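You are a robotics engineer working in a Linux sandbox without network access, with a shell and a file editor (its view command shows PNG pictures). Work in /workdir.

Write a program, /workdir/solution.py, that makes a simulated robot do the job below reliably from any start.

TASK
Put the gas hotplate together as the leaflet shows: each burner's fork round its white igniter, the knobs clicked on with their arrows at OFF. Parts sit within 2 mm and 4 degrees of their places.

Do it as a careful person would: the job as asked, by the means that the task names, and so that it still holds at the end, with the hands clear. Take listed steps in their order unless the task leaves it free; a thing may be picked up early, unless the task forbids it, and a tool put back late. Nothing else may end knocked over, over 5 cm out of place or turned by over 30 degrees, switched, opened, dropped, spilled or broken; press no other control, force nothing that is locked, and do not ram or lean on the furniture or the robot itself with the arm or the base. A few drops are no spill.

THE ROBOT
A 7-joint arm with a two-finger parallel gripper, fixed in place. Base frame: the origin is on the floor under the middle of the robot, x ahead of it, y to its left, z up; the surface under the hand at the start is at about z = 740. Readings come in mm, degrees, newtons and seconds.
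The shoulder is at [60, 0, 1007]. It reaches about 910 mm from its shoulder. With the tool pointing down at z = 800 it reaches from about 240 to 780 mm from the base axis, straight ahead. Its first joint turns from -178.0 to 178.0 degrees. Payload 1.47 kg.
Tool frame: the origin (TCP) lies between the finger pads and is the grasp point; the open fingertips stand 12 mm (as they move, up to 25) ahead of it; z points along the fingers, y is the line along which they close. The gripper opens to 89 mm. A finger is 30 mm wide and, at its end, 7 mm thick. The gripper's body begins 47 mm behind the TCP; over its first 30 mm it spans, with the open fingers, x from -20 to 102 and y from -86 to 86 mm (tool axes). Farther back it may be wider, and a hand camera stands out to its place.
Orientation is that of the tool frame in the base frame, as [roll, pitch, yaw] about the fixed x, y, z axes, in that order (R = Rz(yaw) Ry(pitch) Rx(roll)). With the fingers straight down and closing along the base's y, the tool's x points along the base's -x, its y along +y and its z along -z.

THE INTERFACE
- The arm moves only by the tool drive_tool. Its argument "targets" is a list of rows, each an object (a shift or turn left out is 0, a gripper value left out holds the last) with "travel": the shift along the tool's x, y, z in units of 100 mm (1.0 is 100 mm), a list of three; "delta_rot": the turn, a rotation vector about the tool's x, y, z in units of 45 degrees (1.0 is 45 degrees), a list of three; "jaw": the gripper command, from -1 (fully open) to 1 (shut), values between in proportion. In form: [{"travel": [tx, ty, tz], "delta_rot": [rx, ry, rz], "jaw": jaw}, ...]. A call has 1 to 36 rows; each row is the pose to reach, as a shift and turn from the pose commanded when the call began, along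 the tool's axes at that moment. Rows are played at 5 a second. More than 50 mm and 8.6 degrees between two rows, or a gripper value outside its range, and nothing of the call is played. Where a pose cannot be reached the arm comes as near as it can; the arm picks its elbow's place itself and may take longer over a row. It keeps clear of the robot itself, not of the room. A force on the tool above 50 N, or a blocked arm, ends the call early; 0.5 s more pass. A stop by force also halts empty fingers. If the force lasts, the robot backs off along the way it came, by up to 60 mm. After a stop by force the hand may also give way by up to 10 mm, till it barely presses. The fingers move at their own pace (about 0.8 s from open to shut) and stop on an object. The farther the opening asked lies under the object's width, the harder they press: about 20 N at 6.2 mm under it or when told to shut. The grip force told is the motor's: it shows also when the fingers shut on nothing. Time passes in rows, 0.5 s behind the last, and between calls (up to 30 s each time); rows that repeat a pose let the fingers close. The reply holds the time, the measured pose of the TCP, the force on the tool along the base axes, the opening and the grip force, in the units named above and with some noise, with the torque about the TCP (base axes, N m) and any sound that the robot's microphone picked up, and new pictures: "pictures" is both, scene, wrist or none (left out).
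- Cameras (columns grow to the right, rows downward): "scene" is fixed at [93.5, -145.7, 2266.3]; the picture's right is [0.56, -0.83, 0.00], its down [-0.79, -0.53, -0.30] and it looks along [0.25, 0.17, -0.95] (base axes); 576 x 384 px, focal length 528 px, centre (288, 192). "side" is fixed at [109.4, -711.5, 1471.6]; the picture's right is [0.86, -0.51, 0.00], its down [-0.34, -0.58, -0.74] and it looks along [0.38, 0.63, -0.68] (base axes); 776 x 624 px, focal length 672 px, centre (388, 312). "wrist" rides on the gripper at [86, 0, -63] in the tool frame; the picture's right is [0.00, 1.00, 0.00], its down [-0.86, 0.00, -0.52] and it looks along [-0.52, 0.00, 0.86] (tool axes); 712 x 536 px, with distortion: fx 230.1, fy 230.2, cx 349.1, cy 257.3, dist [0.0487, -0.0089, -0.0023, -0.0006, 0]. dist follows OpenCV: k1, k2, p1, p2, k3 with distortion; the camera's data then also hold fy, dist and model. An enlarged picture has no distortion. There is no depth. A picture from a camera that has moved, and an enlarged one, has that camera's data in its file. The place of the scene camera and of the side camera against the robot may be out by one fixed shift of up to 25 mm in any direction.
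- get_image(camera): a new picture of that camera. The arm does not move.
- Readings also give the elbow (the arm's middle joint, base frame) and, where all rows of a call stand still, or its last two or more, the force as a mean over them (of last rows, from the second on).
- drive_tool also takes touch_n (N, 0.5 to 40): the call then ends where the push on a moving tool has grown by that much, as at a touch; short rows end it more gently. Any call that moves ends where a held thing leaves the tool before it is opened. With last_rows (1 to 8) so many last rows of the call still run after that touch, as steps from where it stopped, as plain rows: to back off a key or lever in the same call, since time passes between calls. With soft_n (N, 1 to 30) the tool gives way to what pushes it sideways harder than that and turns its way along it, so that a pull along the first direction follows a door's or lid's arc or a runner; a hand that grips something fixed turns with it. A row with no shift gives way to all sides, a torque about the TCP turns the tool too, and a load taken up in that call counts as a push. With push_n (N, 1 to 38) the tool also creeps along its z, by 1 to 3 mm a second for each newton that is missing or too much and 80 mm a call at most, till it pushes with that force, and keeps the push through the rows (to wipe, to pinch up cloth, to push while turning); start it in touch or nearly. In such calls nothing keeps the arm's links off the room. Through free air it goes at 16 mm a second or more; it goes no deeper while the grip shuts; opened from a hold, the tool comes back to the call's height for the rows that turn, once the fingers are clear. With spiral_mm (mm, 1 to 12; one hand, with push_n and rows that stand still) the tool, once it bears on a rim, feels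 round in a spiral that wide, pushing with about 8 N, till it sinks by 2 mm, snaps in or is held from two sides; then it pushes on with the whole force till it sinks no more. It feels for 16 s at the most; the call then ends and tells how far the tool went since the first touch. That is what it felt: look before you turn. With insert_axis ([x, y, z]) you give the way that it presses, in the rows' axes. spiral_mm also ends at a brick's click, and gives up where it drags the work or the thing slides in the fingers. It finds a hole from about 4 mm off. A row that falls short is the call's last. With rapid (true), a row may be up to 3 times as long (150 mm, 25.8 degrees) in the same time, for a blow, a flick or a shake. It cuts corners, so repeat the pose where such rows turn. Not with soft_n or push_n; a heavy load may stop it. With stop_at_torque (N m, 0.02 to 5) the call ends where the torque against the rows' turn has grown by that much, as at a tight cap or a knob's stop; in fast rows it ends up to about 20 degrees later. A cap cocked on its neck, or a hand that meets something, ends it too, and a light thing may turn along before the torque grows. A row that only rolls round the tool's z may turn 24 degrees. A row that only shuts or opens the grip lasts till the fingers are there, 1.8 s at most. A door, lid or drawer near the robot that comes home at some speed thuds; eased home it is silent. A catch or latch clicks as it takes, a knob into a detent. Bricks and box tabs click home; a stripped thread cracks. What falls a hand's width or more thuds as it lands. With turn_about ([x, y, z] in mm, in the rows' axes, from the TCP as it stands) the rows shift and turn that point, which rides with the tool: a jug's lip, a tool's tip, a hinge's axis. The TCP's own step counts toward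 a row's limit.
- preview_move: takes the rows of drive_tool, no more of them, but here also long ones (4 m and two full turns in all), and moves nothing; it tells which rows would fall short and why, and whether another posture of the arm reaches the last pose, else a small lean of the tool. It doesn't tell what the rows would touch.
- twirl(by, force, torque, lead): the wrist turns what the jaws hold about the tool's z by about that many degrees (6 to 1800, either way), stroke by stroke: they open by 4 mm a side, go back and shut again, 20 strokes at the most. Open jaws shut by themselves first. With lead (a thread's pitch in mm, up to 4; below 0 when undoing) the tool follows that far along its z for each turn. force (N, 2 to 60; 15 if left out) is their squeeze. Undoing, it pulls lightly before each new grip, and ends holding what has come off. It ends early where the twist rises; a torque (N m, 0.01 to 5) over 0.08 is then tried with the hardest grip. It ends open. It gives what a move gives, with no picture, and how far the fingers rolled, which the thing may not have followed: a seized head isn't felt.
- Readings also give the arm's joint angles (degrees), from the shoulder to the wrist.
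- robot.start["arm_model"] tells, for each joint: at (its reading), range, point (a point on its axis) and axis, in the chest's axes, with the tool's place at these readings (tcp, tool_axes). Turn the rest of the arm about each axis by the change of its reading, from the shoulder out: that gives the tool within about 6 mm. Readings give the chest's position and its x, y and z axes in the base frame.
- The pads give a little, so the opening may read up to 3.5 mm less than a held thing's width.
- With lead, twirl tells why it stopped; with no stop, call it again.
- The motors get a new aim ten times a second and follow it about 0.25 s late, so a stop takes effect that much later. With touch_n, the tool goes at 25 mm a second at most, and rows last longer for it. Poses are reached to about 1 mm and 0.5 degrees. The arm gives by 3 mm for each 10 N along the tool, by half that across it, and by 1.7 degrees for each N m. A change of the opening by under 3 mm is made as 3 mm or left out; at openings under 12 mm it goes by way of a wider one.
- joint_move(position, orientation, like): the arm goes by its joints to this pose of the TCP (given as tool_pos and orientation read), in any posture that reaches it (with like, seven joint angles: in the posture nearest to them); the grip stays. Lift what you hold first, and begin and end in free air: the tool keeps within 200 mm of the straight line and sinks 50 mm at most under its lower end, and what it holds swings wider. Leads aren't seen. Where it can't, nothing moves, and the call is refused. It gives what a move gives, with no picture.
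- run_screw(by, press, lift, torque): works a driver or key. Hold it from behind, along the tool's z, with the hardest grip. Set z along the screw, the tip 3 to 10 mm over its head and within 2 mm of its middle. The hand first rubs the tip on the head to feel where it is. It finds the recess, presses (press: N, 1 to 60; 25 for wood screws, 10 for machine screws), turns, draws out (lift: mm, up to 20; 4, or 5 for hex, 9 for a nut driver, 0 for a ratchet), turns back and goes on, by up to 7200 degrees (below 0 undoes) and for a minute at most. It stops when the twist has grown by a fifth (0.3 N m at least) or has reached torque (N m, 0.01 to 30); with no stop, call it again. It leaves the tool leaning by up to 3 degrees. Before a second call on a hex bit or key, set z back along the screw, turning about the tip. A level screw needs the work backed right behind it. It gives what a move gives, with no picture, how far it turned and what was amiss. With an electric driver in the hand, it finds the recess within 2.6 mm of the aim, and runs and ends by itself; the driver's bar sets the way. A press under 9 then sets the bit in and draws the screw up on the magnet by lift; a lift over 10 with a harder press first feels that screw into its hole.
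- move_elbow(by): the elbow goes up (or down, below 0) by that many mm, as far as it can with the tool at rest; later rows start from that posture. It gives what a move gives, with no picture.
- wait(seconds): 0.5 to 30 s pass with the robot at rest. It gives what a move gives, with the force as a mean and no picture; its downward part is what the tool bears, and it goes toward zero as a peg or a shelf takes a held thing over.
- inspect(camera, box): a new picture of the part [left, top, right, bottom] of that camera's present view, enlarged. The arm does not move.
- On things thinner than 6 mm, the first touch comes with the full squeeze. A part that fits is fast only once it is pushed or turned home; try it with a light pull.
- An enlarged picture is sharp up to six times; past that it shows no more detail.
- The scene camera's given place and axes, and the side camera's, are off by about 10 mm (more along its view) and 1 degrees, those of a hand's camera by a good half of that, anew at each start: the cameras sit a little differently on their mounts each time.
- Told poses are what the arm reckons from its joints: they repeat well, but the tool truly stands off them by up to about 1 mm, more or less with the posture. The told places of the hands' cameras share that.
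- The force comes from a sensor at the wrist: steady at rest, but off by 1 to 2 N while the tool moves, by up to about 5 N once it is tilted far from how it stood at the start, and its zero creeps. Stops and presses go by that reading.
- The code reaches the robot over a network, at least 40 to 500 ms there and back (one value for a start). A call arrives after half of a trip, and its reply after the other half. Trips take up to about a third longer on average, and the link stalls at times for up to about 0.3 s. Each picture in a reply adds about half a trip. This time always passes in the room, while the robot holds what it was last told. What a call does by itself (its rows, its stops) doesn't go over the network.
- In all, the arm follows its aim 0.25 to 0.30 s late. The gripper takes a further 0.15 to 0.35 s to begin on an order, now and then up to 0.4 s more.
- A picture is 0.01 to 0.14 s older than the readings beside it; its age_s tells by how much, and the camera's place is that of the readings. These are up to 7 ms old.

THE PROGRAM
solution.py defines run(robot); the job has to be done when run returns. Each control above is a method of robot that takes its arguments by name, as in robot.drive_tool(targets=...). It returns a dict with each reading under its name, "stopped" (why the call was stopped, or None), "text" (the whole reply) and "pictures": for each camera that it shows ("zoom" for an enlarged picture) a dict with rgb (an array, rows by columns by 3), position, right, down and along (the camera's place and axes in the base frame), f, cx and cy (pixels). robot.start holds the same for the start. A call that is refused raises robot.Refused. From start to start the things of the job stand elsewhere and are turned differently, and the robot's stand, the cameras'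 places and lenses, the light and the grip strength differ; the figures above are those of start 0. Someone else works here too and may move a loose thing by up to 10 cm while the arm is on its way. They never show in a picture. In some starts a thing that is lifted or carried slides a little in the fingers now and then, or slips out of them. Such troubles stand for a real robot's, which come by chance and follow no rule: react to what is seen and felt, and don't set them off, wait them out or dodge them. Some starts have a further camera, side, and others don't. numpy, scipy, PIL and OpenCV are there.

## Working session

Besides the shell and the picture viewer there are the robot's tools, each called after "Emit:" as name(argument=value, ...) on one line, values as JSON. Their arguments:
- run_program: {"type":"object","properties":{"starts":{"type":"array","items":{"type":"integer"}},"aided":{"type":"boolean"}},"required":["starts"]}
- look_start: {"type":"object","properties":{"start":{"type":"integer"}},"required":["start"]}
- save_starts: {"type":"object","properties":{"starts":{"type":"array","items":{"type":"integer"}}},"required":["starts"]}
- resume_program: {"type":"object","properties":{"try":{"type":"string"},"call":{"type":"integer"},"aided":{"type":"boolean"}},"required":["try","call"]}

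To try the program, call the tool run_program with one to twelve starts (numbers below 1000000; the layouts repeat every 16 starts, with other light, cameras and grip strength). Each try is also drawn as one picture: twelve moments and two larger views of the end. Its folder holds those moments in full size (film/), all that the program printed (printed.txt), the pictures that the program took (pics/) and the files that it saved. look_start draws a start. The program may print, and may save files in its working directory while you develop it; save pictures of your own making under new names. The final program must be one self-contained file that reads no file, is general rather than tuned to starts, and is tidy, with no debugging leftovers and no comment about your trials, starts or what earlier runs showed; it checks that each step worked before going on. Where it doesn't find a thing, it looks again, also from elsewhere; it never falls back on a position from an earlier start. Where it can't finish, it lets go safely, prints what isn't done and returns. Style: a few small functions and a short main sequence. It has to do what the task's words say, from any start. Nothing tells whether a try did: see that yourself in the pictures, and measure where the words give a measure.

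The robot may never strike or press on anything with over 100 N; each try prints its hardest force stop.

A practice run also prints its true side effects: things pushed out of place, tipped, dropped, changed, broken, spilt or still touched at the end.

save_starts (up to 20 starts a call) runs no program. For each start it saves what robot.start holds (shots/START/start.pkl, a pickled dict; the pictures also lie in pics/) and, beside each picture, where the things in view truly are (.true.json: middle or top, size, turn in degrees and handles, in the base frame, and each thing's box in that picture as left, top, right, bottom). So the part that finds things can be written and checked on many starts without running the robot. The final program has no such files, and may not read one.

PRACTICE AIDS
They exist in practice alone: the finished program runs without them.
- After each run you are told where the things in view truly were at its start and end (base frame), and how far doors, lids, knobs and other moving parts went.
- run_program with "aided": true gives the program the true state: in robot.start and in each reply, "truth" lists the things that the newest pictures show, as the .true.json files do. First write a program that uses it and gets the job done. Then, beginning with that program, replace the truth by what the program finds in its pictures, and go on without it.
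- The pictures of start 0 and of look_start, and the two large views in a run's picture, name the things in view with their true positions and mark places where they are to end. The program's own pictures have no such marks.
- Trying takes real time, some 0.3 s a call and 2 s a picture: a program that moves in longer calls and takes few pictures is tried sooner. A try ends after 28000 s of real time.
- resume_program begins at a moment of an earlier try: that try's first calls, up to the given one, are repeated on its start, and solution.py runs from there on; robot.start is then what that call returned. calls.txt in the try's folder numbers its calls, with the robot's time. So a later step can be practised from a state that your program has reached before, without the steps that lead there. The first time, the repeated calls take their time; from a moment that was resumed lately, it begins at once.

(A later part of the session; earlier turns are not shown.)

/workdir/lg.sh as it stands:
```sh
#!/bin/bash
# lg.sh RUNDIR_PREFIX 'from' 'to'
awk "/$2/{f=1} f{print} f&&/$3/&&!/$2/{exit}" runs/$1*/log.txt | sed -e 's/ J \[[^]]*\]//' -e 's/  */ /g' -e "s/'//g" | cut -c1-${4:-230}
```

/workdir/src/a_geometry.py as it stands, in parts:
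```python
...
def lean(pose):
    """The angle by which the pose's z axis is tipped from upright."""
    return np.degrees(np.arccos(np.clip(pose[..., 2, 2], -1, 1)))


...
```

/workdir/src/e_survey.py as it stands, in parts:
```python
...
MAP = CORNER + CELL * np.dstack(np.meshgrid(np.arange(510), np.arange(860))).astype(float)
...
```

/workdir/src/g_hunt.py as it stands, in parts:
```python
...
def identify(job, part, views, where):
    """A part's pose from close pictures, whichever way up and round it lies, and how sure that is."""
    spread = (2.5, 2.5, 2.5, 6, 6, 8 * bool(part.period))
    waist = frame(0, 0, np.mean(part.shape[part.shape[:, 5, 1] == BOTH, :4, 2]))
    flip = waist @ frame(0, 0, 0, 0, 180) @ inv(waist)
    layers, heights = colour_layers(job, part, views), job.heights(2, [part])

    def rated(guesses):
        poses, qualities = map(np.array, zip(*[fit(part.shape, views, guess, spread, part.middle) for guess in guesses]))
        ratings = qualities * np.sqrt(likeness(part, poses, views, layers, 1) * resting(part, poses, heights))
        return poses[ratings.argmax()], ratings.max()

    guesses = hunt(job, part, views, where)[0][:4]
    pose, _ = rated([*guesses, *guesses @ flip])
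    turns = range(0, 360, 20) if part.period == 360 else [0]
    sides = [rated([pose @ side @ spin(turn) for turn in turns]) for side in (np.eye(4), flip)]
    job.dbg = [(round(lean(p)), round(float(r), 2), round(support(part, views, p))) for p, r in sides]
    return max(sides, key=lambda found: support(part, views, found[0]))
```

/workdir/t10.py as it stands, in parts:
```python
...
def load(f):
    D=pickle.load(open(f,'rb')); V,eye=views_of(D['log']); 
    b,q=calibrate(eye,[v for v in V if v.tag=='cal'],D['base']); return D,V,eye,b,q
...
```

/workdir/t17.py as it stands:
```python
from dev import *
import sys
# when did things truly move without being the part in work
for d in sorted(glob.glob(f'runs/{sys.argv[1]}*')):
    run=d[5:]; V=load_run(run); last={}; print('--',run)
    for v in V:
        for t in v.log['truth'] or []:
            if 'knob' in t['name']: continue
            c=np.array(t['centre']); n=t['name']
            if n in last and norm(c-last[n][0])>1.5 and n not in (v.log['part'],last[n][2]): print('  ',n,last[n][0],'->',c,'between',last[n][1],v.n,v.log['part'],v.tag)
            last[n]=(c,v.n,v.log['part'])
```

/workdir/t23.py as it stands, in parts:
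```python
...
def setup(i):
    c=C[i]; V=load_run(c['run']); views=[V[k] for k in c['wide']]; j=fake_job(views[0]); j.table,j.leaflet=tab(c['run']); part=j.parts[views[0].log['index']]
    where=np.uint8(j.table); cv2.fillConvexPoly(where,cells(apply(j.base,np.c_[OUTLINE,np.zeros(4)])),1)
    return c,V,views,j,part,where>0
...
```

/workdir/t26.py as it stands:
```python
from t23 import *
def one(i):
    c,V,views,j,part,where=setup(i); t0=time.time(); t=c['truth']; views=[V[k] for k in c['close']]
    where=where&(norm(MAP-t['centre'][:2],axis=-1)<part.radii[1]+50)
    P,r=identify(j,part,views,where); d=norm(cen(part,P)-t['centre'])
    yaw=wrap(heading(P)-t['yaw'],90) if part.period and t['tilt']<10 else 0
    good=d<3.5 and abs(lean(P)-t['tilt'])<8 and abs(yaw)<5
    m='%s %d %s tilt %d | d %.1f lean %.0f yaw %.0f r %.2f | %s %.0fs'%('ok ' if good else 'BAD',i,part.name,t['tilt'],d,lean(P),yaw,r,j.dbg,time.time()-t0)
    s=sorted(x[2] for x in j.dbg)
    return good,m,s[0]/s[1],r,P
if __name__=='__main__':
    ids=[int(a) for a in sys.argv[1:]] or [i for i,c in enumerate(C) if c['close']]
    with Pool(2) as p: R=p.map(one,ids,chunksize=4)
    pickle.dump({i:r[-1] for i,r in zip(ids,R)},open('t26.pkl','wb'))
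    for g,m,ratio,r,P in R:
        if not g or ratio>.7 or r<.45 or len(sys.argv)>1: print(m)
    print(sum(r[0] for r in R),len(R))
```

```bash
cd /workdir && ./lg.sh 017_start100 '== large grate' '== small grate' 210 | head -90; grep -h -A12 "== large grate" runs/017*/log.txt | grep -E "fit measure_load|plan tilt" | cut -c1-150
```

```text
== large grate
 . travel 11 None ok [477.8, -40.1, 1066.9] e [-0.3 0.2 -0.1] F [-0.6, 0.0, -0.5] w 64.0 G 0.0 t 469.5
 untwist [-11. -11. 5. 112. 1. 79. -1.] None
 plan tilt 12 roll 10 -> -29 cost 53
 . travel 25 19 ok [641.5, 454.3, 877.5] e [-0.7 -0.8 -0.5] F [-1.0, 0.1, -0.4] w 19.2 G 0.1 t 478.1
 fit measure #64 q0.87 s3 d[ 0.8 -0.6 -0.1 0. 0. -0.9] ERR [-1. 0.2 -0.6] tilt 0/0 yaw 0.1 [671. 486.2 739.6]
 . pick_up 2 None ok [642.5, 455.1, 841.7] e [-0.2 -0.6 -0.2] F [-0.9, 0.4, -0.4] w 19.2 G 0.0 t 479.6
 . pick_up 8 {touch_n: 5} None ok [642.9, 455.0, 818.1] e [ 0.2 -0.7 0.2] F [-0.7, 0.4, -0.2] w 19.2 G 0.1 t 481.8
 . pick_up 3 0 ok [642.6, 455.1, 817.7] e [-0.2 -0.4 -0.3] F [-1.6, 0.7, -0.5] w 6.9 G 28.5 t 483.4
 . set_down 7 None ok [642.5, 455.1, 877.9] e [-0.2 -0.3 0. ] F [-0.7, 0.3, -5.9] w 6.9 G 27.7 t 485.4
 fit measure_load #65 q0.86 s6 d[ 3.1 0.4 -1.4 0.1 -30.6 -0.2] ERR [-1.1 0.6 -0.2] tilt 31/31 yaw 0.1 [648.1 460.9 790.8]
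 . travel 17 None ok [472.2, 194.5, 967.1] e [-0.8 -0.3 -1.2] F [-0.9, 0.3, -6.7] w 6.9 G 27.9 t 490.0
 fit measure_load #66 q0.84 s4 d[ 1.5 -0. -0.8 -0.4 -15.5 -0. ] ERR [-0.9 -0.1 -1.3] tilt 46/46 yaw 0.2 [462.7 194.1 882.4]
 . set_down 4 None ok [507.6, 194.3, 971.9] e [ 0.6 -0. -0.5] F [-0.7, 0.6, -6.8] w 6.9 G 27.4 t 491.9
 . swing_level 9 {touch_n: 4} None NO [506.6, 194.7, 957.7] e [-0.2 0.4 3.4] F [-0.8, 0.5, -5.4] w 6.9 G 27.7 @ 9 TOUCH t 494.5
 . swing_level 16 {touch_n: 9} None NO [494.5, 194.1, 952.5] e [70.5 -1. 79.5] F [-1.6, 0.7, -5.2] w 6.9 G 27.7 @ 4 TOUCH t 496.1
 . set_down 36 {touch_n: 4} None NO [493.3, 194.0, 952.0] e [44.9 -0.7 54.2] F [-2.0, 1.1, -4.1] w 6.9 G 27.9 @ 4 TOUCH t 497.4
 . set_down 2 {push_n: 6, spiral_mm: 3} None ok [484.4, 193.7, 947.0] e [-8.9 -0.3 -5. ] F [-3.8, 4.2, -0.7] w 6.9 G 28.0 {the tool went since the first touch: [-8.6, -0.4, -4.9]} t 514.4
 . travel 10 None ok [416.7, 192.3, 893.6] e [-5.1 -2.8 -6.9] F [-0.4, 0.3, -5.2] w 6.9 G 28.1 t 517.0
 fit measure_load #67 q0.83 s4 d[ -3.9 0.1 3.4 0.5 -10.1 0. ] ERR [-0.7 -0.5 -0.6] tilt 7/7 yaw 0.3 [451.2 191.5 811.8]
 . set_down 2 None ok [427.0, 193.0, 907.9] e [-6.7 -2.2 -3.2] F [-12.0, -1.7, 2.1] w 6.9 G 27.8 t 518.6
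 . swing_level 9 {touch_n: 4} None NO [427.4, 192.9, 908.9] e [-5.8 -2.3 16.5] F [-5.6, -0.6, -2.0] w 6.9 G 27.6 @ 2 TOUCH t 519.6
 . swing_level 16 {touch_n: 9} None NO [428.6, 193.6, 909.7] e [ 3.3 -1.7 32.3] F [-1.3, 0.0, -4.3] w 6.9 G 27.7 @ 1 TOUCH t 520.6
 . set_down 19 {touch_n: 4} None NO [428.4, 193.0, 906.4] e [ 3.1 -2.3 33. ] F [-3.5, -0.7, -3.7] w 6.9 G 27.9 @ 4 TOUCH t 521.9
 . set_down 2 {push_n: 6, spiral_mm: 3} None NO [425.1, 192.7, 901.8] e [-3.3 -0.3 -4.6] F [-1.0, 0.2, -4.8] w 6.9 G 28.0 @ 2: it sank and bears again, or is held from two sides {the tool went since the first t
 . travel 8 None ok [423.6, 195.5, 906.6] e [-0.7 0.2 -0.8] F [-0.4, 0.3, -5.2] w 6.9 G 27.9 t 526.6
 fit measure_load #68 q0.86 s6 d[ -2.9 0.1 -3.1 0.1 -14.9 -0.1] ERR [-0.2 -0.1 -0.3] tilt 14/14 yaw 0.5 [446.6 194.9 823.9]
 . set_down 3 None ok [446.8, 195.6, 925.4] e [-0.7 0.4 1.6] F [-6.2, 0.0, -0.6] w 6.9 G 28.0 t 528.4
 . swing_level 10 {touch_n: 4} None NO [446.5, 195.5, 925.0] e [-1.1 0.3 19. ] F [-2.2, 0.0, -4.3] w 6.9 G 28.7 @ 3 TOUCH t 529.6
 . swing_level 16 {touch_n: 9} None NO [446.3, 195.5, 924.7] e [17.2 0.2 48.6] F [-2.1, 0.0, -3.4] w 6.9 G 27.5 @ 1 TOUCH t 530.7
 . set_down 28 {touch_n: 4} None NO [446.1, 195.5, 924.5] e [17. 0.2 52.4] F [-1.5, -0.6, -3.5] w 6.9 G 27.7 @ 3 TOUCH t 531.9
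 . set_down 2 {push_n: 6, spiral_mm: 3} None NO [438.0, 195.9, 916.1] e [-8.1 0.4 -8.4] F [-2.4, -0.1, -3.7] w 6.9 G 27.6 @ 2: it sank and bears again, or is held from two sides {the tool went since the first t
!! set_down the large grate does not go on to its seat
 . travel 19 None ok [646.2, 456.9, 833.1] e [ 1.6 -1.3 1.1] F [-0.9, 0.0, -6.7] w 6.9 G 28.3 t 541.8
 . put_back 36 {touch_n: 4} None NO [646.4, 457.8, 824.9] e [ 1.4 -0.1 100.1] F [-0.7, 0.4, -6.2] w 6.9 G 28.2 @ 5 TOUCH t 543.4
 . let_go 3 14 ok [646.4, 457.6, 825.0] e [ 0. -0.2 0.1] F [-0.8, 0.5, -0.2] w 13.6 G 0.0 t 545.8
 . let_go 7 None ok [646.4, 458.1, 885.6] e [ 0.4 -0. 0.7] F [-0.7, 0.1, -0.3] w 13.6 G 0.2 t 547.8
 . travel 15 89 ok [622.9, 417.6, 964.3] e [-0.1 0.1 0.9] F [-1.0, 0.7, -0.1] w 88.8 G 0.0 t 552.2
 . travel 17 89 ok [599.0, 427.6, 958.3] e [ 0.7 0.8 -0.2] F [-0.9, 0.3, -0.1] w 88.8 G 0.0 t 556.3
 . travel 17 89 ok [594.8, 453.3, 963.7] e [-0.1 0.3 0.3] F [-0.7, 0.3, -0.1] w 88.8 G 0.1 t 560.5
 . travel 10 89 ok [614.6, 466.7, 853.2] e [ 0. -0.6 0.1] F [-0.7, 0.3, -0.3] w 88.8 G 0.1 t 587.7
 . travel 17 89 ok [618.3, 441.2, 848.4] e [0.3 0.1 0.2] F [-0.8, 0.8, -0.3] w 88.8 G 0.0 t 591.8
 . travel 17 89 ok [642.7, 431.6, 853.0] e [ 0. -0.1 -0.1] F [-0.9, 0.4, -0.3] w 88.8 G 0.1 t 595.9
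 fit find_nearby #74 q0.84 s3 d[-0.1 -0.2 0.2 -0. 0.1 -0. ] ERR [-0.9 -0.1 -0.7] tilt 0/0 yaw -0.3 [670. 481.9 739.5]
 REFOUND #74 [670. 481.9 739.5] ERR [-0.9 -0.1 -0.7] tilt 0/0 yaw -0.3
 plan tilt 12 roll 9 -> -29 cost 51
 . travel 15 19 ok [641.7, 452.1, 878.0] e [-0.2 0.4 0.1] F [-0.6, 0.2, -0.2] w 18.3 G 0.0 t 602.0
 fit measure #75 q0.87 s3 d[-0. 0.2 0.3 -0. -0. 0. ] ERR [-1. 0. -0.4] tilt 0/0 yaw -0.3 [669.9 482. 739.8]
 . pick_up 2 None ok [642.0, 451.4, 842.5] e [ 0.3 -0.4 0.3] F [-0.3, 0.4, 0.1] w 18.3 G 0.1 t 603.5
 . pick_up 9 {touch_n: 5} None ok [641.8, 451.6, 817.8] e [ 0.1 -0.2 -0.4] F [-0.7, -0.3, 0.0] w 18.3 G 0.1 t 605.9
 . pick_up 3 0 ok [641.7, 451.9, 818.0] e [-0. 0.1 -0.1] F [-0.4, 0.0, 0.3] w 6.9 G 27.9 t 607.5
 . set_down 6 None ok [641.8, 452.0, 878.3] e [0.1 0.2 0.2] F [-0.9, -0.1, -5.3] w 6.9 G 27.6 t 609.3
 fit measure_load #76 q0.86 s16 d[ 3. 0.1 -0.6 0.2 -30.3 -0. ] ERR [-1. -0.1 -0.3] tilt 31/31 yaw -0.5 [647.1 457.4 790.6]
 . travel 17 None ok [474.3, 194.2, 968.9] e [ 0.7 -0.6 -0. ] F [-0.7, -0.1, -6.3] w 6.9 G 27.5 t 613.9
 fit measure_load #77 q0.83 s4 d[ 1.4 -0.1 -0.6 -0.3 -14.7 -0.1] ERR [-0.2 0.4 -0.9] tilt 46/45 yaw 0.5 [464.7 193.3 883.4]
 . set_down 4 None ok [507.3, 194.2, 972.0] e [ 0.9 -0.2 -0.5] F [-0.7, 0.1, -6.1] w 6.9 G 27.2 t 615.8
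 . swing_level 9 {touch_n: 4} None NO [506.5, 194.8, 958.1] e [0.1 0.4 3.6] F [-1.6, 0.4, -4.9] w 6.9 G 28.1 @ 9 TOUCH t 618.3
 . swing_level 16 {touch_n: 9} None NO [495.4, 194.7, 953.0] e [71.2 -0.4 79.2] F [-1.9, -0.1, -4.2] w 6.9 G 28.1 @ 4 TOUCH t 620.0
 . set_down 36 {touch_n: 4} None NO [492.8, 195.3, 952.1] e [44. 0.3 53.5] F [-1.6, -0.1, -3.9] w 6.9 G 27.4 @ 4 TOUCH t 621.4
 . set_down 2 {push_n: 6, spiral_mm: 3} None ok [485.0, 193.2, 947.4] e [-7.8 -2.1 -4.7] F [-2.9, 2.6, -1.4] w 6.9 G 27.5 {the tool went since the first touch: [-8.2, -2.0, -4.7]} t 638.3
 . travel 10 None ok [417.1, 191.9, 894.4] e [-4.7 -3.3 -6.7] F [-0.7, 0.1, -4.2] w 6.9 G 28.1 t 641.0
 fit measure_load #78 q0.79 s4 d[-4.2 0.1 3.3 -0.1 -9.8 -0. ] ERR [-0.2 0.3 -0.7] tilt 7/7 yaw 0.4 [450.7 191.4 811.8]
 . set_down 2 None ok [427.9, 193.2, 909.0] e [-6.7 -1.9 -3. ] F [-11.3, -1.7, 2.5] w 6.9 G 28.3 t 642.5
 . swing_level 10 {touch_n: 4} None NO [428.0, 193.0, 909.1] e [-5.9 -2.1 16. ] F [-5.4, 0.2, -1.9] w 6.9 G 28.5 @ 2 TOUCH t 643.5
 . swing_level 16 {touch_n: 9} None NO [429.7, 192.8, 909.2] e [ 3.7 -2.4 31. ] F [-2.5, -0.3, -2.5] w 6.9 G 27.7 @ 1 TOUCH t 644.5
 . set_down 18 {touch_n: 4} None NO [429.7, 192.8, 909.1] e [ 3.7 -2.4 34.9] F [-2.0, 0.1, -3.4] w 6.9 G 27.9 @ 2 TOUCH t 645.5
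 . set_down 2 {push_n: 6, spiral_mm: 3} None NO [412.2, 192.2, 878.2] e [-17.5 -0.6 -30.9] F [-1.3, 1.3, -1.2] w 6.9 G 27.6 @ 2: it sank and bears again, or is held from two sides {the tool went since the first
 . travel 11 None ok [423.0, 195.4, 904.7] e [0.2 0.2 0.4] F [-0.7, 0.0, -5.2] w 6.9 G 27.4 t 655.1
 fit measure_load #79 q0.86 s6 d[ -2.7 0.1 -1.8 0.3 -14.4 0. ] ERR [-0.7 -0.2 -0.1] tilt 12/12 yaw 0.4 [448.1 194.8 820.9]
 . set_down 3 None ok [443.5, 195.3, 923.8] e [-1.1 0.2 1.8] F [-6.7, -1.0, 0.6] w 6.9 G 28.2 t 656.8
 . swing_level 10 {touch_n: 4} None NO [443.4, 195.0, 923.8] e [-1.4 -0.1 19.6] F [-2.8, -0.8, -3.3] w 6.9 G 28.1 @ 3 TOUCH t 657.9
 . swing_level 16 {touch_n: 9} None NO [444.1, 195.0, 923.3] e [15.4 -0.3 45.5] F [-1.4, 0.1, -4.3] w 6.9 G 27.8 @ 1 TOUCH t 659.0
 . set_down 26 {touch_n: 4} None NO [443.9, 195.0, 922.9] e [15.2 -0.3 49.1] F [-0.9, 0.1, -4.7] w 6.9 G 28.1 @ 3 TOUCH t 660.1
 . set_down 2 {push_n: 6, spiral_mm: 3} None ok [419.3, 195.1, 887.8] e [-24.6 0.1 -35.1] F [-6.4, 0.6, -0.9] w 6.9 G 27.7 {the tool went since the first touch: [-24.7, -0.1, -34.8]} t 668.5
!! set_down the large grate does not go on to its seat
 . travel 19 None ok [630.5, 452.9, 815.9] e [-12.8 -1. -18.1] F [-1.2, 0.3, -4.5] w 6.4 G 28.0 t 672.9
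 . put_back 36 {touch_n: 4} None NO [631.3, 453.1, 801.3] e [-8.8 -0.6 79.3] F [-1.0, -0.3, -1.6] w 6.9 G 27.9 @ 8 TOUCH t 675.0
 . let_go 3 14 ok [631.3, 453.1, 801.4] e [0. 0. 0.1] F [-0.8, 0.2, 0.3] w 14.4 G 0.1 t 676.6
 . let_go 8 None ok [629.5, 454.9, 861.2] e [-0.2 0.3 -0.1] F [-0.9, 0.4, 0.4] w 14.4 G 0.0 t 678.8
 . travel 15 89 ok [611.8, 413.0, 963.1] e [-0.1 0.5 -0.3] F [-0.8, 0.5, 0.5] w 88.8 G 0.1 t 683.2
 . travel 17 89 ok [586.9, 422.1, 958.7] e [-0.2 0.4 0.2] F [-0.8, 0.4, 0.2] w 88.8 G 0.1 t 687.3
 . travel 17 89 ok [583.9, 448.3, 963.5] e [0.3 0.5 0.1] F [-0.8, 0.2, 0.1] w 88.8 G 0.0 t 691.4
 . travel 9 89 ok [608.9, 470.3, 859.4] e [-0.2 0.3 -0. ] F [-0.9, -0.1, 0.2] w 88.8 G 0.1 t 713.1
 . travel 16 89 ok [611.7, 443.3, 856.7] e [-0.6 -0.2 0.3] F [-0.9, 0.3, 0.3] w 88.8 G 0.1 t 717.1
 . travel 16 89 ok [637.7, 434.5, 859.4] e [ 0.2 -0.1 -0. ] F [-1.2, 0.0, 0.5] w 88.8 G 0.1 t 721.0
 fit find_nearby #85 q0.85 s3 d[-0.1 -0.2 0.3 -0. 0. -0. ] ERR [-1.1 -0.1 -0.6] tilt 0/0 yaw -0.3 [651.8 474.9 739.6]
 REFOUND #85 [651.8 474.9 739.6] ERR [-1.1 -0.1 -0.6] tilt 0/0 yaw -0.3
 plan tilt 12 roll 8 -> -29 cost 35
 . travel 15 19 ok [623.7, 444.3, 878.1] e [ 0.2 -0.4 0. ] F [-0.7, 0.0, 0.5] w 18.8 G 0.1 t 727.0
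 fit measure #86 q0.88 s3 d[-0. -0.2 0.1 -0. -0. 0. ] ERR [-1. -0.3 -0.5] tilt 0/0 yaw -0.3 [651.9 474.7 739.7]
  plan tilt 12 roll 10 -> -29 cost 53
  fit measure_load #65 q0.86 s6 d[  3.1   0.4  -1.4   0.1 -30.6  -0.2] ERR [-1.1  0.6 -0.2] tilt 31/31 yaw 0.1 [648.1 460.9 790.8]
  fit measure_load #66 q0.84 s4 d[  1.5  -0.   -0.8  -0.4 -15.5  -0. ] ERR [-0.9 -0.1 -1.3] tilt 46/46 yaw 0.2 [462.7 194.1 882.4]
  plan tilt 0 roll 28 -> -26 cost 5
  plan tilt 0 roll -31 -> -23 cost 14
  fit measure_load #44 q0.85 s4 d[ 0.2 -0.6  0.1  0.3  0.   0.1] ERR [-0.8  1.2  0.4] tilt 0/0 yaw -0.1 [657.1 399.3 800.6]
  fit measure_load #45 q0.85 s4 d[-0.   0.   0.1 -0.1 -0.2  0. ] ERR [-0.4  1.2  0.3] tilt 0/0 yaw 0.0 [452.4 133.1 832.5]
  plan tilt 0 roll 42 -> -26 cost 2
  plan tilt 0 roll -33 -> -12 cost 1
  fit measure_load #44 q0.80 s4 d[-0.2 -0.4  0.3 -0.  -0.9  0. ] ERR [-0.4 -0.4 -0.5] tilt 1/1 yaw -0.1 [585.2 425.4 798.7]
  fit measure_load #45 q0.77 s4 d[ 0.1 -0.   0.5 -0.  -1.9 -0.1] ERR [-1.3  0.5 -0.1] tilt 3/3 yaw 0.3 [471.   80.4 831.1]
  plan tilt 0 roll -24 -> -21 cost 2
  plan tilt 0 roll -31 -> -26 cost 2
  plan tilt 0 roll -42 -> -28 cost 6
  fit measure_load #50 q0.81 s4 d[ 0.1 -0.1 -0.1  0.  -0.7 -0.2] ERR [ 0.3 -0.6  1.9] tilt 1/1 yaw 0.3 [598.8 453.3 800.1]
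  fit measure_load #51 q0.78 s4 d[ 0.   0.   0.4 -0.  -1.6 -0.1] ERR [ 0.4 -0.8  1.4] tilt 3/3 yaw -0.0 [458.9 190.  833.6]
```

```bash
cd /workdir && cat runs/013*/printed.txt | cut -c1-200 | head -20; echo; cat runs/014*/printed.txt | cut -c1-200 | head -20; grep -n -A8 "89$\| 70 " runs/013*/log.txt | grep -E " 70 " -A3 | cut -c1-200 | head -30
```

```text
['stopped', 'text', '1.42 times; it has an f, cx and cy of its own', 'truth', 'pictures'] [-0.  0.  0.  0. -0. -0.]
0 48 55 0 True (0, 7.2, 22.6, 0.1) (3, 6.8, 22.6, -6.7) (12, 6.8, 23.0, -6.4)
0 44 55 0 True (0, 6.8, 22.6, 0.0) (1, 6.8, 22.7, -6.7) (2, 6.8, 22.9, -6.7)
0 50 50 0 True (0, 6.8, 22.9, 0.1) (1, 6.8, 23.2, -6.5) (2, 6.8, 23.1, -6.5)
0 51 55 32 True (0, 6.8, 23.1, 0.1) (33, 6.8, 23.0, -5.3) (36, 6.8, 22.3, -6.2)
0 44 50 32 True (0, 6.8, 22.9, -0.1) (37, 6.8, 22.2, -3.2) (36, 6.8, 22.7, -5.0)
0 42 46 44 True (0, 6.8, 23.2, 0.0) (37, 6.8, 23.2, -5.0) (37, 6.8, 23.0, -4.7)
1 0 56 0 False (0, 69.9, 0.0, 3.0) (0, 69.5, 0.1, -0.2) (0, 69.5, 0.1, -0.3)
1 0 56 32 False (0, 70.9, 0.3, 3.7) (0, 70.5, 0.0, -0.2) (0, 70.5, 0.1, -0.1)

0 38 50 0 True (0, 6.8, 27.7, 0.1) (0, 6.8, 27.9, -6.5) (1, 6.8, 27.7, -6.2)
0 42 50 0 True (0, 6.8, 27.6, 0.2) (0, 6.8, 28.0, -6.1) (0, 6.8, 27.8, -6.7)
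0 46 50 0 True (0, 6.8, 28.0, 0.0) (0, 6.8, 27.8, -6.5) (0, 6.8, 27.8, -6.3)
0 56 50 0 True (0, 6.8, 28.1, 0.1) (2, 6.8, 27.7, -6.7) (4, 6.8, 28.1, -6.3)
0 62 50 0 True (0, 6.8, 27.8, -0.3) (12, 6.8, 27.8, -6.8) (14, 6.8, 28.0, -6.7)
0 52 52 0 True (0, 6.8, 28.1, -0.1) (0, 6.8, 27.6, -6.5) (1, 6.8, 27.7, -6.4)
0 56 47 0 True (0, 6.8, 27.8, -0.1) (2, 6.8, 27.9, -6.9) (0, 0.0, 22.6, -0.4)
0 40 55 0 True (0, 6.8, 28.2, -0.1) (2, 6.8, 27.3, -6.6) (2, 6.8, 28.0, -6.6)
0 44 50 10 True (0, 6.8, 27.8, -0.5) (0, 6.8, 27.9, -6.3) (0, 6.8, 27.8, -6.5)
0 35 50 0 True (0, 6.8, 28.0, -0.3) (2, 6.8, 28.1, -6.5) (0, 0.0, 19.7, -0.1)
76:   .  18  None ok [524.0, 417.4, 804.1] e [ 0.2 -0.1  0.2] F [-0.4, 0.2, -4.0] T [-0.02, 0.04, -0.04] w 6.8 J [ 70  35 -30 112 -79  11 117]   t 194.3
77:   .  3  16 ok [524.0, 417.4, 804.0] e [ 0.1 -0.1  0. ] F [-0.3, 0.1, -0.2] T [0.02, -0.04, -0.02] w 15.6 J [ 70  35 -30 112 -79  11 116]   t 196.1
78-   .  5  None ok [523.7, 416.8, 862.7] e [-0.1 -0.7 -0.2] F [-0.1, -0.1, 0.0] T [0.02, 0.01, 0.01] w 15.6 J [ 68  25 -26 115 -70  16 102]   t 197.9
79-  measure #41 q0.68 d[-0.1  0.  -0.   0.  -0.  -0.1] ERR [ 0.5 -0.  -1.8] tilt 0 yaw 0.1 [582.5 427.  738.7]
80:   . travel 11  40 ok [582.3, 426.8, 877.5] e [-0.2 -0.2  0. ] F [-0.1, 0.4, -0.1] T [-0.04, -0.01, 0.0] w 39.5 J [34 47  9 63 -6 70 33]   t 201.7
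81-  measure #42 q0.56 d[-0.8  0.2  0.2 -0.   0.  -0. ] ERR [-0.4  0.1 -1.6] tilt 0 yaw 0.1 [581.6 427.1 738.9]
82-   .  2  None ok [582.5, 426.5, 839.8] e [ 0.9 -0.6  0.1] F [0.0, 0.0, 0.4] T [0.01, 0.02, -0.01] w 39.5 J [34 49  8 66 -7 65 33]   t 203.0
83-   .  8 {'touch_n': 5} None NO [581.7, 427.2, 823.9] e [0.1 0.1 6.2] F [-0.7, 0.0, 0.8] T [0.01, -0.01, 0.03] w 39.5 J [34 50  8 67 -7 64 34] @ 8 TOUCH  t 205.3
84:   .  3  70 ok [581.9, 427.8, 826.2] e [0.2 0.6 2.3] F [-0.3, 0.1, 3.0] T [-0.03, 0.02, 0.0] w 69.9 J [34 50  8 66 -7 64 34]   t 207.1
85-   .  10  None ok [581.5, 427.1, 886.7] e [-0.1  0.  -1. ] F [-0.1, 0.2, -0.2] T [-0.03, -0.01, 0.01] w 69.5 J [34 47  8 62 -6 72 33]   t 209.9
86-   .  18  None ok [581.3, 427.0, 887.2] e [-0.3 -0.1 -0.5] F [-0.1, 0.0, -0.3] T [0.0, -0.01, 0.0] w 69.5 J [35 47  8 62 -6 72 33]   t 214.3
87-   .  18  None ok [582.3, 427.7, 826.0] e [0.7 0.6 7.3] F [-1.4, -1.0, 9.4] T [-0.13, 0.04, -0.12] w 69.5 J [34 50  8 67 -7 63 34]   t 219.3
--
89:   .  5  None ok [581.1, 426.8, 878.2] e [-0.5 -0.3  0.5] F [-0.1, 0.2, -0.1] T [-0.02, -0.02, 0.0] w 42.0 J [35 47  8 64 -6 70 33]   t 222.2
90-  measure #46 q0.60 d[-0.5  0.2 -0.   0.  -0.  -0. ] ERR [-0.9  0.2 -1.6] tilt 0 yaw 0.0 [581.1 427.2 738.9]
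91-   . travel 10  40 ok [569.7, 425.2, 874.3] e [ 0.6 -0.1  0.1] F [0.0, 0.1, -0.2] T [-0.01, -0.01, 0.0] w 38.8 J [ 50  29  -8 104 -33  25  62]   t 225.2
92-  measure #47 q0.77 d[ 0.6 -0.2 -0.   0.  -0.   0.1] ERR [-0.3  0.1 -1.6] tilt 0 yaw 0.1 [581.7 427.1 738.9]
--
95:   .  3  70 ok [569.7, 425.6, 824.7] e [-0.1  0.6  3.3] F [-1.6, -0.4, 3.7] T [0.03, -0.01, -0.01] w 70.9 J [ 52  35 -12 104 -37  18  67]   t 231.7
96-   .  10  None ok [569.9, 425.7, 883.2] e [ 0.1  0.5 -1. ] F [-0.2, 0.0, -0.2] T [0.01, -0.03, -0.01] w 70.5 J [ 50  28  -8 103 -33  25  61]   t 234.5
97-   .  18  None ok [569.8, 424.6, 883.6] e [ 0.  -0.6 -0.6] F [-0.1, 0.0, -0.1] T [0.02, -0.01, 0.0] w 70.5 J [ 50  28  -8 104 -33  25  61]   t 238.9
98-   .  18  None ok [571.0, 427.9, 822.6] e [1.2 2.7 7.4] F [-0.4, 0.0, 8.4] T [0.1, -0.08, 0.04] w 71.2 J [ 52  35 -12 104 -37  18  68]   t 244.0
```

```bash
cd /workdir && export OMP_NUM_THREADS=1 OPENBLAS_NUM_THREADS=1 && (python t17.py 015; python t17.py 016) | sed -E 's/\. +/ /g; s/\.\]/]/g' | cut -c1-120; cat > t30.py <<'E'
# ratings of parts that are not there
from t23 import *
def one(i):
    c,V,views,j,part,where=setup(i); t=c['truth']; views=[V[k] for k in c['close']]
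    where=where&(norm(MAP-t['centre'][:2],axis=-1)<part.radii[1]+50); rng=np.random.default_rng(i)
    P=pickle.load(open('t26all.pkl','rb')).get(i); part.pose=P; part.lost=False
    others=[p for p in j.parts if p is not part and not p.done and p.pose is not None and norm(p.pose[:2,3]-t['centre'][:2])>200]
    out=[]
    for p in rng.permutation(others)[:2]:
        P,r=identify(j,p,views,where); out.append((round(float(r),2),i,part.name,p.name,P[:3,3].round(),round(lean(P))))
    return out
if __name__=='__main__':
    with Pool(2) as p: R=sum(p.map(one,[i for i,c in enumerate(C) if c['close']],chunksize=4),[])
    for r in sorted(R,key=lambda r:-r[0])[:14]: print(*r)
    print(len(R))
E
sed -i 's/return max(sides, key=lambda found: support(part, views, found\[0\]))/return max(sides, key=lambda found: support(part, views, found[0]) * (1 + 0.1 * found[0][2, 2]))/' src/g_hunt.py
(python t26.py > t26.out; cp t26.pkl t26all.pkl; python t30.py > t30.out) >/dev/null 2>t30.err &
```

```text
-- 015_start18
   inner burner disc [445 222 847] -> [446 220 847] between 38 39 black ring cap measure
-- 015_start21
-- 015_start22
   large drip ring [450 133 807] -> [448 133 807] between 65 66 large grate measure_load
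-- 015_start25
-- 015_start29
   large burner body [497 147 826] -> [495 145 822] between 46 47 inner flame crown measure
   inner burner disc [500 146 847] -> [500 148 847] between 61 62 black ring cap measure
-- 015_start43
   inner burner disc [474 81 847] -> [474 79 847] between 45 46 black ring cap measure
-- 016_start22
   small burner body [ 557 -152 823] -> [ 596 -288 755] between 91 92 small flame ring measure
   small burner body [ 596 -288 755] -> [ 591 -302 755] between 160 161 small burner disc find_nearby
   black ring cap [529 72 818] -> [525 61 819] between 216 217 large grate find_nearby
   black ring cap [524 61 818] -> [527 59 818] between 225 226 large grate measure_load
   inner burner disc [448 134 847] -> [446 134 848] between 225 226 large grate measure_load
   inner flame crown [447 133 836] -> [449 133 836] between 226 227 large grate find_nearby
   inner burner disc [446 134 848] -> [449 134 847] between 226 227 large grate find_nearby
   black ring cap [527 59 818] -> [529 58 818] between 234 235 large grate measure_load
   inner burner disc [449 134 847] -> [447 134 848] between 235 236 large grate measure_load
   inner flame crown [448 133 836] -> [450 134 836] between 236 237 large grate find_nearby
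   inner burner disc [447 134 848] -> [451 134 847] between 236 237 large grate find_nearby
-- 016_start23
   large grate [678 540 774] -> [682 542 774] between 112 113 black ring cap find_nearby
   large grate [682 542 774] -> [683 546 774] between 121 122 black ring cap look_over_table
   large grate [683 546 774] -> [686 546 774] between 131 132 black ring cap find_nearby
   black ring cap [514 154 838] -> [517 159 838] between 165 166 large grate measure_load
   black ring cap [517 159 838] -> [517 161 838] between 166 167 large grate find_nearby
   black ring cap [518 162 838] -> [518 164 838] between 183 184 large grate measure
   small burner disc [ 580 -171 768] -> [ 583 -196 747] between 186 187 small grate find_nearby
   small grate [ 491 -152 816] -> [ 499 -116 828] between 209 210 red gas knob find_nearby
   small grate [ 499 -116 828] -> [505 -99 829] between 227 228 red gas knob measure_load
-- 016_start24
   large grate [657 398 774] -> [659 399 774] between 11 12 large drip ring find_nearby
   small burner body [ 523 -128 824] -> [ 532 -130 824] between 94 95 small flame ring find_nearby
   large drip ring [429 368 747] -> [431 372 747] between 120 121 inner burner disc find_nearby
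   large flame ring [453 132 834] -> [451 132 834] between 150 151 black ring cap find_nearby
   small burner body [ 532 -130 824] -> [ 518 -124 815] between 172 173 small burner disc find_nearby
   large burner body [446 132 822] -> [445 131 823] between 194 195 large grate find_nearby
   large flame ring [451 132 834] -> [448 130 835] between 194 195 large grate find_nearby
   black ring cap [509 108 833] -> [546 92 807] between 194 195 large grate find_nearby
   inner flame crown [452 131 836] -> [449 129 837] between 194 195 large grate find_nearby
   large burner body [445 131 823] -> [447 132 822] between 201 202 large grate measure_load
   large flame ring [448 130 835] -> [453 133 834] between 201 202 large grate measure_load
   inner flame crown [449 129 837] -> [453 132 836] between 201 202 large grate measure_load
   small grate [ 452 -129 837] -> [401 -78 834] between 255 256 red gas knob measure_load
   small grate [400 -78 834] -> [407 -74 834] between 277 278 red gas knob find_nearby
-- 016_start26
   large flame ring [606 120 787] -> [647 104 748] between 134 135 black ring cap measure
```

```bash
cd /workdir && ./lg.sh 017_start101 '== large drip' '== small drip' 260 | head -24; cat t26.out t30.out t30.err
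```

```text
== large drip ring
 plan tilt 0 roll 5 -> 1 cost 0
 . travel 22 15 ok [282.2, 482.1, 829.1] e [ 0.3 0.2 -0.2] F [0.3, -0.2, -0.2] w 15.2 G 0.1 t 72.1
 fit measure #11 q0.67 s3 d[ 0.1 1.6 0.8 -0. -0. 0. ] ERR [-0.9 0.6 1.1] tilt 0/0 [364.1 453.6 741.1]
 . pick_up 2 None ok [282.5, 483.6, 793.7] e [ 0.5 0.1 -0.4] F [0.1, 0.0, 0.0] w 15.2 G 0.0 t 74.4
 . pick_up 8 {touch_n: 5} None ok [281.7, 483.8, 769.6] e [-0.3 0.3 -0.5] F [0.1, -0.1, -0.1] w 15.2 G 0.0 t 76.9
 . pick_up 3 0 ok [281.8, 483.6, 769.7] e [-0.1 0. -0.3] F [0.2, -0.7, 0.0] w 1.6 G 24.5 t 79.1
 . travel 16 None NO [393.9, 256.6, 883.1] e [-0.3 -0.1 0.3] F [0.2, 0.1, -0.1] w 0.0 G 22.0 @ 15: the held thing left the tool t 82.8
!! travel the arm did not get to its goal: stopped in row 15: the held thing left the tool; the commanded pose is now the measured one
 . let_go 3 14 ok [393.6, 256.5, 883.2] e [-0.3 -0.1 0.1] F [0.1, -0.1, -0.2] w 14.0 G 0.0 t 85.0
 . let_go 8 None ok [394.0, 256.4, 943.3] e [ 0.2 -0.3 0.2] F [0.1, -0.1, -0.2] w 14.0 G 0.0 t 87.5
 . travel 12 89 ok [449.2, 162.8, 980.0] e [ 0.3 -0.2 -0.3] F [-0.1, -0.2, -0.2] w 88.9 G 0.0 t 91.7
 . travel 14 89 ok [426.0, 177.4, 979.9] e [ 0. 0.3 -0.4] F [0.3, 0.0, -0.1] w 88.9 G 0.1 t 96.1
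 . travel 14 89 ok [429.3, 203.4, 980.3] e [ 0.2 -0.4 0. ] F [0.0, -0.1, 0.0] w 88.9 G 0.0 t 100.5
 . travel 8 89 ok [434.1, 196.9, 924.3] e [-0. 0.2 -0.2] F [0.4, -0.1, -0.1] w 88.9 G 0.1 t 117.8
 . travel 14 89 ok [430.7, 170.3, 924.4] e [ 0.2 0.2 -0.1] F [0.1, -0.3, -0.3] w 88.9 G 0.1 t 122.2
 . travel 14 89 ok [453.4, 155.4, 924.8] e [ 0.4 -0.1 0.3] F [0.0, -0.1, 0.0] w 88.9 G 0.0 t 126.7
!! best_fit the large drip ring is not where it should be
 . travel 15 89 ok [329.9, 321.5, 1061.2] e [-0.1 -0.2 -0.8] F [0.2, 0.1, -0.1] w 88.9 G 0.0 t 132.3
 . travel 12 89 ok [440.3, 177.2, 1061.8] e [-0.3 -0.3 -0.2] F [-0.2, -0.1, -0.1] w 88.9 G 0.0 t 136.3
 . travel 12 89 ok [479.5, -0.4, 1062.0] e [-0.5 -0.4 0. ] F [0.2, 0.1, -0.1] w 88.9 G 0.1 t 140.3
 . travel 12 89 ok [440.9, -177.3, 1062.3] e [0.3 0.2 0.3] F [0.1, -0.2, -0.1] w 88.9 G 0.1 t 144.3
 . travel 12 89 ok [329.3, -321.6, 1062.9] e [-0.7 0.1 0.9] F [0.2, -0.2, 0.1] w 88.9 G 0.0 t 148.3
found [None, [380, -284], [698, 196], [842, -244], [450, 592], [694, 52], [768, -370], [328, 616], [714, -72], [632, -204], [630, 486], [600, -396], [420, -510], [372, -426], [310, -458]]cat: t30.out: No such file or directory
```

```bash
cd /workdir && grep -h -B2 -A4 "press_home" runs/017_start10[2-6]*/log.txt | grep -E "press_home|  down|seated" | sed -e 's/ J \[[^]]*\]//' -e 's/  */ /g' | cut -c1-170 | head -24; grep -h "snap" runs/01[5-7]*/log.txt | grep -v press_home | sed -e 's/ J \[[^]]*\]//' -e 's/  */ /g' | cut -c1-260; grep -ho "heard': '[^']*'" runs/01[5-7]*/log.txt | sed 's/[0-9.]*//g' | sort | uniq -c
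```

```text
 down [ 1. 0.5 1.7 -0.3 0. -0.2]
 . press_home 13 {'touch_n': 30} None NO [322.5, 229.5, 842.5] e [-0.2 -0.1 22.5] F [-3.0, -0.3, -1.4] w 12.0 G 27.4 @ 7 TOUCH {'heard': 'snap'} t 544.1
 seated True [ 0.9 0.2 0.1 0.3 0.1 -0. ]
 down [ 1. 0.8 1.6 -0.2 0.2 0.4]
 . press_home 12 {'touch_n': 30} None NO [321.6, 129.7, 843.5] e [-0.5 0.3 22.8] F [0.8, 0.3, -1.8] w 12.0 G 27.6 @ 7 TOUCH {'heard': 'snap'} t 610.7
 seated True [0.6 0.1 0.1 0.3 0.1 0.2]
 down [ 0.2 0.9 1.6 0.1 0.1 -0.1]
 . press_home 12 {'touch_n': 30} None NO [322.1, -54.9, 842.7] e [-0.1 -0.1 22.7] F [0.5, -0.5, -1.6] w 12.0 G 28.0 @ 8 TOUCH {'heard': 'snap'} t 669.7
 seated True [ 0.4 0.6 -0.1 0.2 0.1 -0.1]
 down [ 1. -1. 2.2 -0. -0.1 0.2]
 . press_home 13 {'touch_n': 30} None NO [303.2, 186.9, 843.3] e [ 0.3 -0.2 22.5] F [0.5, -0.5, -3.1] w 12.0 G 27.4 @ 8 TOUCH {'heard': 'snap'} t 404.2
 seated True [ 1.1 -0.7 0.3 0.2 -0.1 0. ]
 down [ 1. -0.4 1.7 0.1 -0.2 0. ]
 . press_home 13 {'touch_n': 30} None NO [300.4, 86.6, 842.9] e [ 0.2 -0.5 22.7] F [1.7, -1.8, 1.6] w 12.0 G 28.0 @ 8 TOUCH {'heard': 'snap'} t 442.1
 seated True [ 1.5 -0.3 0.3 0.3 -0.1 -0.2]
 down [ 1.4 1. 0.9 0.5 -0.1 -0. ]
 . press_home 12 {'touch_n': 30} None NO [294.0, -98.2, 842.6] e [ 0. -0. 24.] F [-3.6, 1.0, 5.9] w 12.0 G 28.0 @ 7 TOUCH t 480.3
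 . press_home 12 {'touch_n': 40} None NO [294.1, -98.2, 842.1] e [ 0.1 0. 23.5] F [-2.5, 0.7, 6.1] w 12.0 G 27.6 @ 9 TOUCH t 482.6
!! press_home the knob does not click on
 down [ 1.1 0.5 1.7 0.2 -0.1 -0. ]
 . press_home 12 {'touch_n': 30} None NO [293.7, -98.1, 842.5] e [ 0. -0.3 22.9] F [-0.8, -0.4, 0.6] w 12.0 G 27.6 @ 7 TOUCH {'heard': 'snap'} t 554.5
 seated True [ 1.2 0.3 0.1 -0. 0. -0.2]
 down [0.2 0. 1.5 0.1 0.1 0.1]
 . press_home 12 {'touch_n': 30} None NO [322.2, 229.9, 842.6] e [ 0.3 0.1 22.6] F [0.6, 0.0, 0.1] w 11.9 G 27.6 @ 8 TOUCH {'heard': 'snap'} t 568.5
 . set_down 2 {'push_n': 6, 'spiral_mm': 3} None NO [294.0, -98.2, 842.6] e [ 0.2 -0.8 -6.5] F [0.6, -0.7, -0.2] w 12.0 G 27.4 @ 2: it sank and bears again, or is held from two sides {'the tool went since the first touch': [-0.4, -0.6, -1.0], 'heard': 'snap'} 
      4 heard': 'pop'
     51 heard': 'snap'
```

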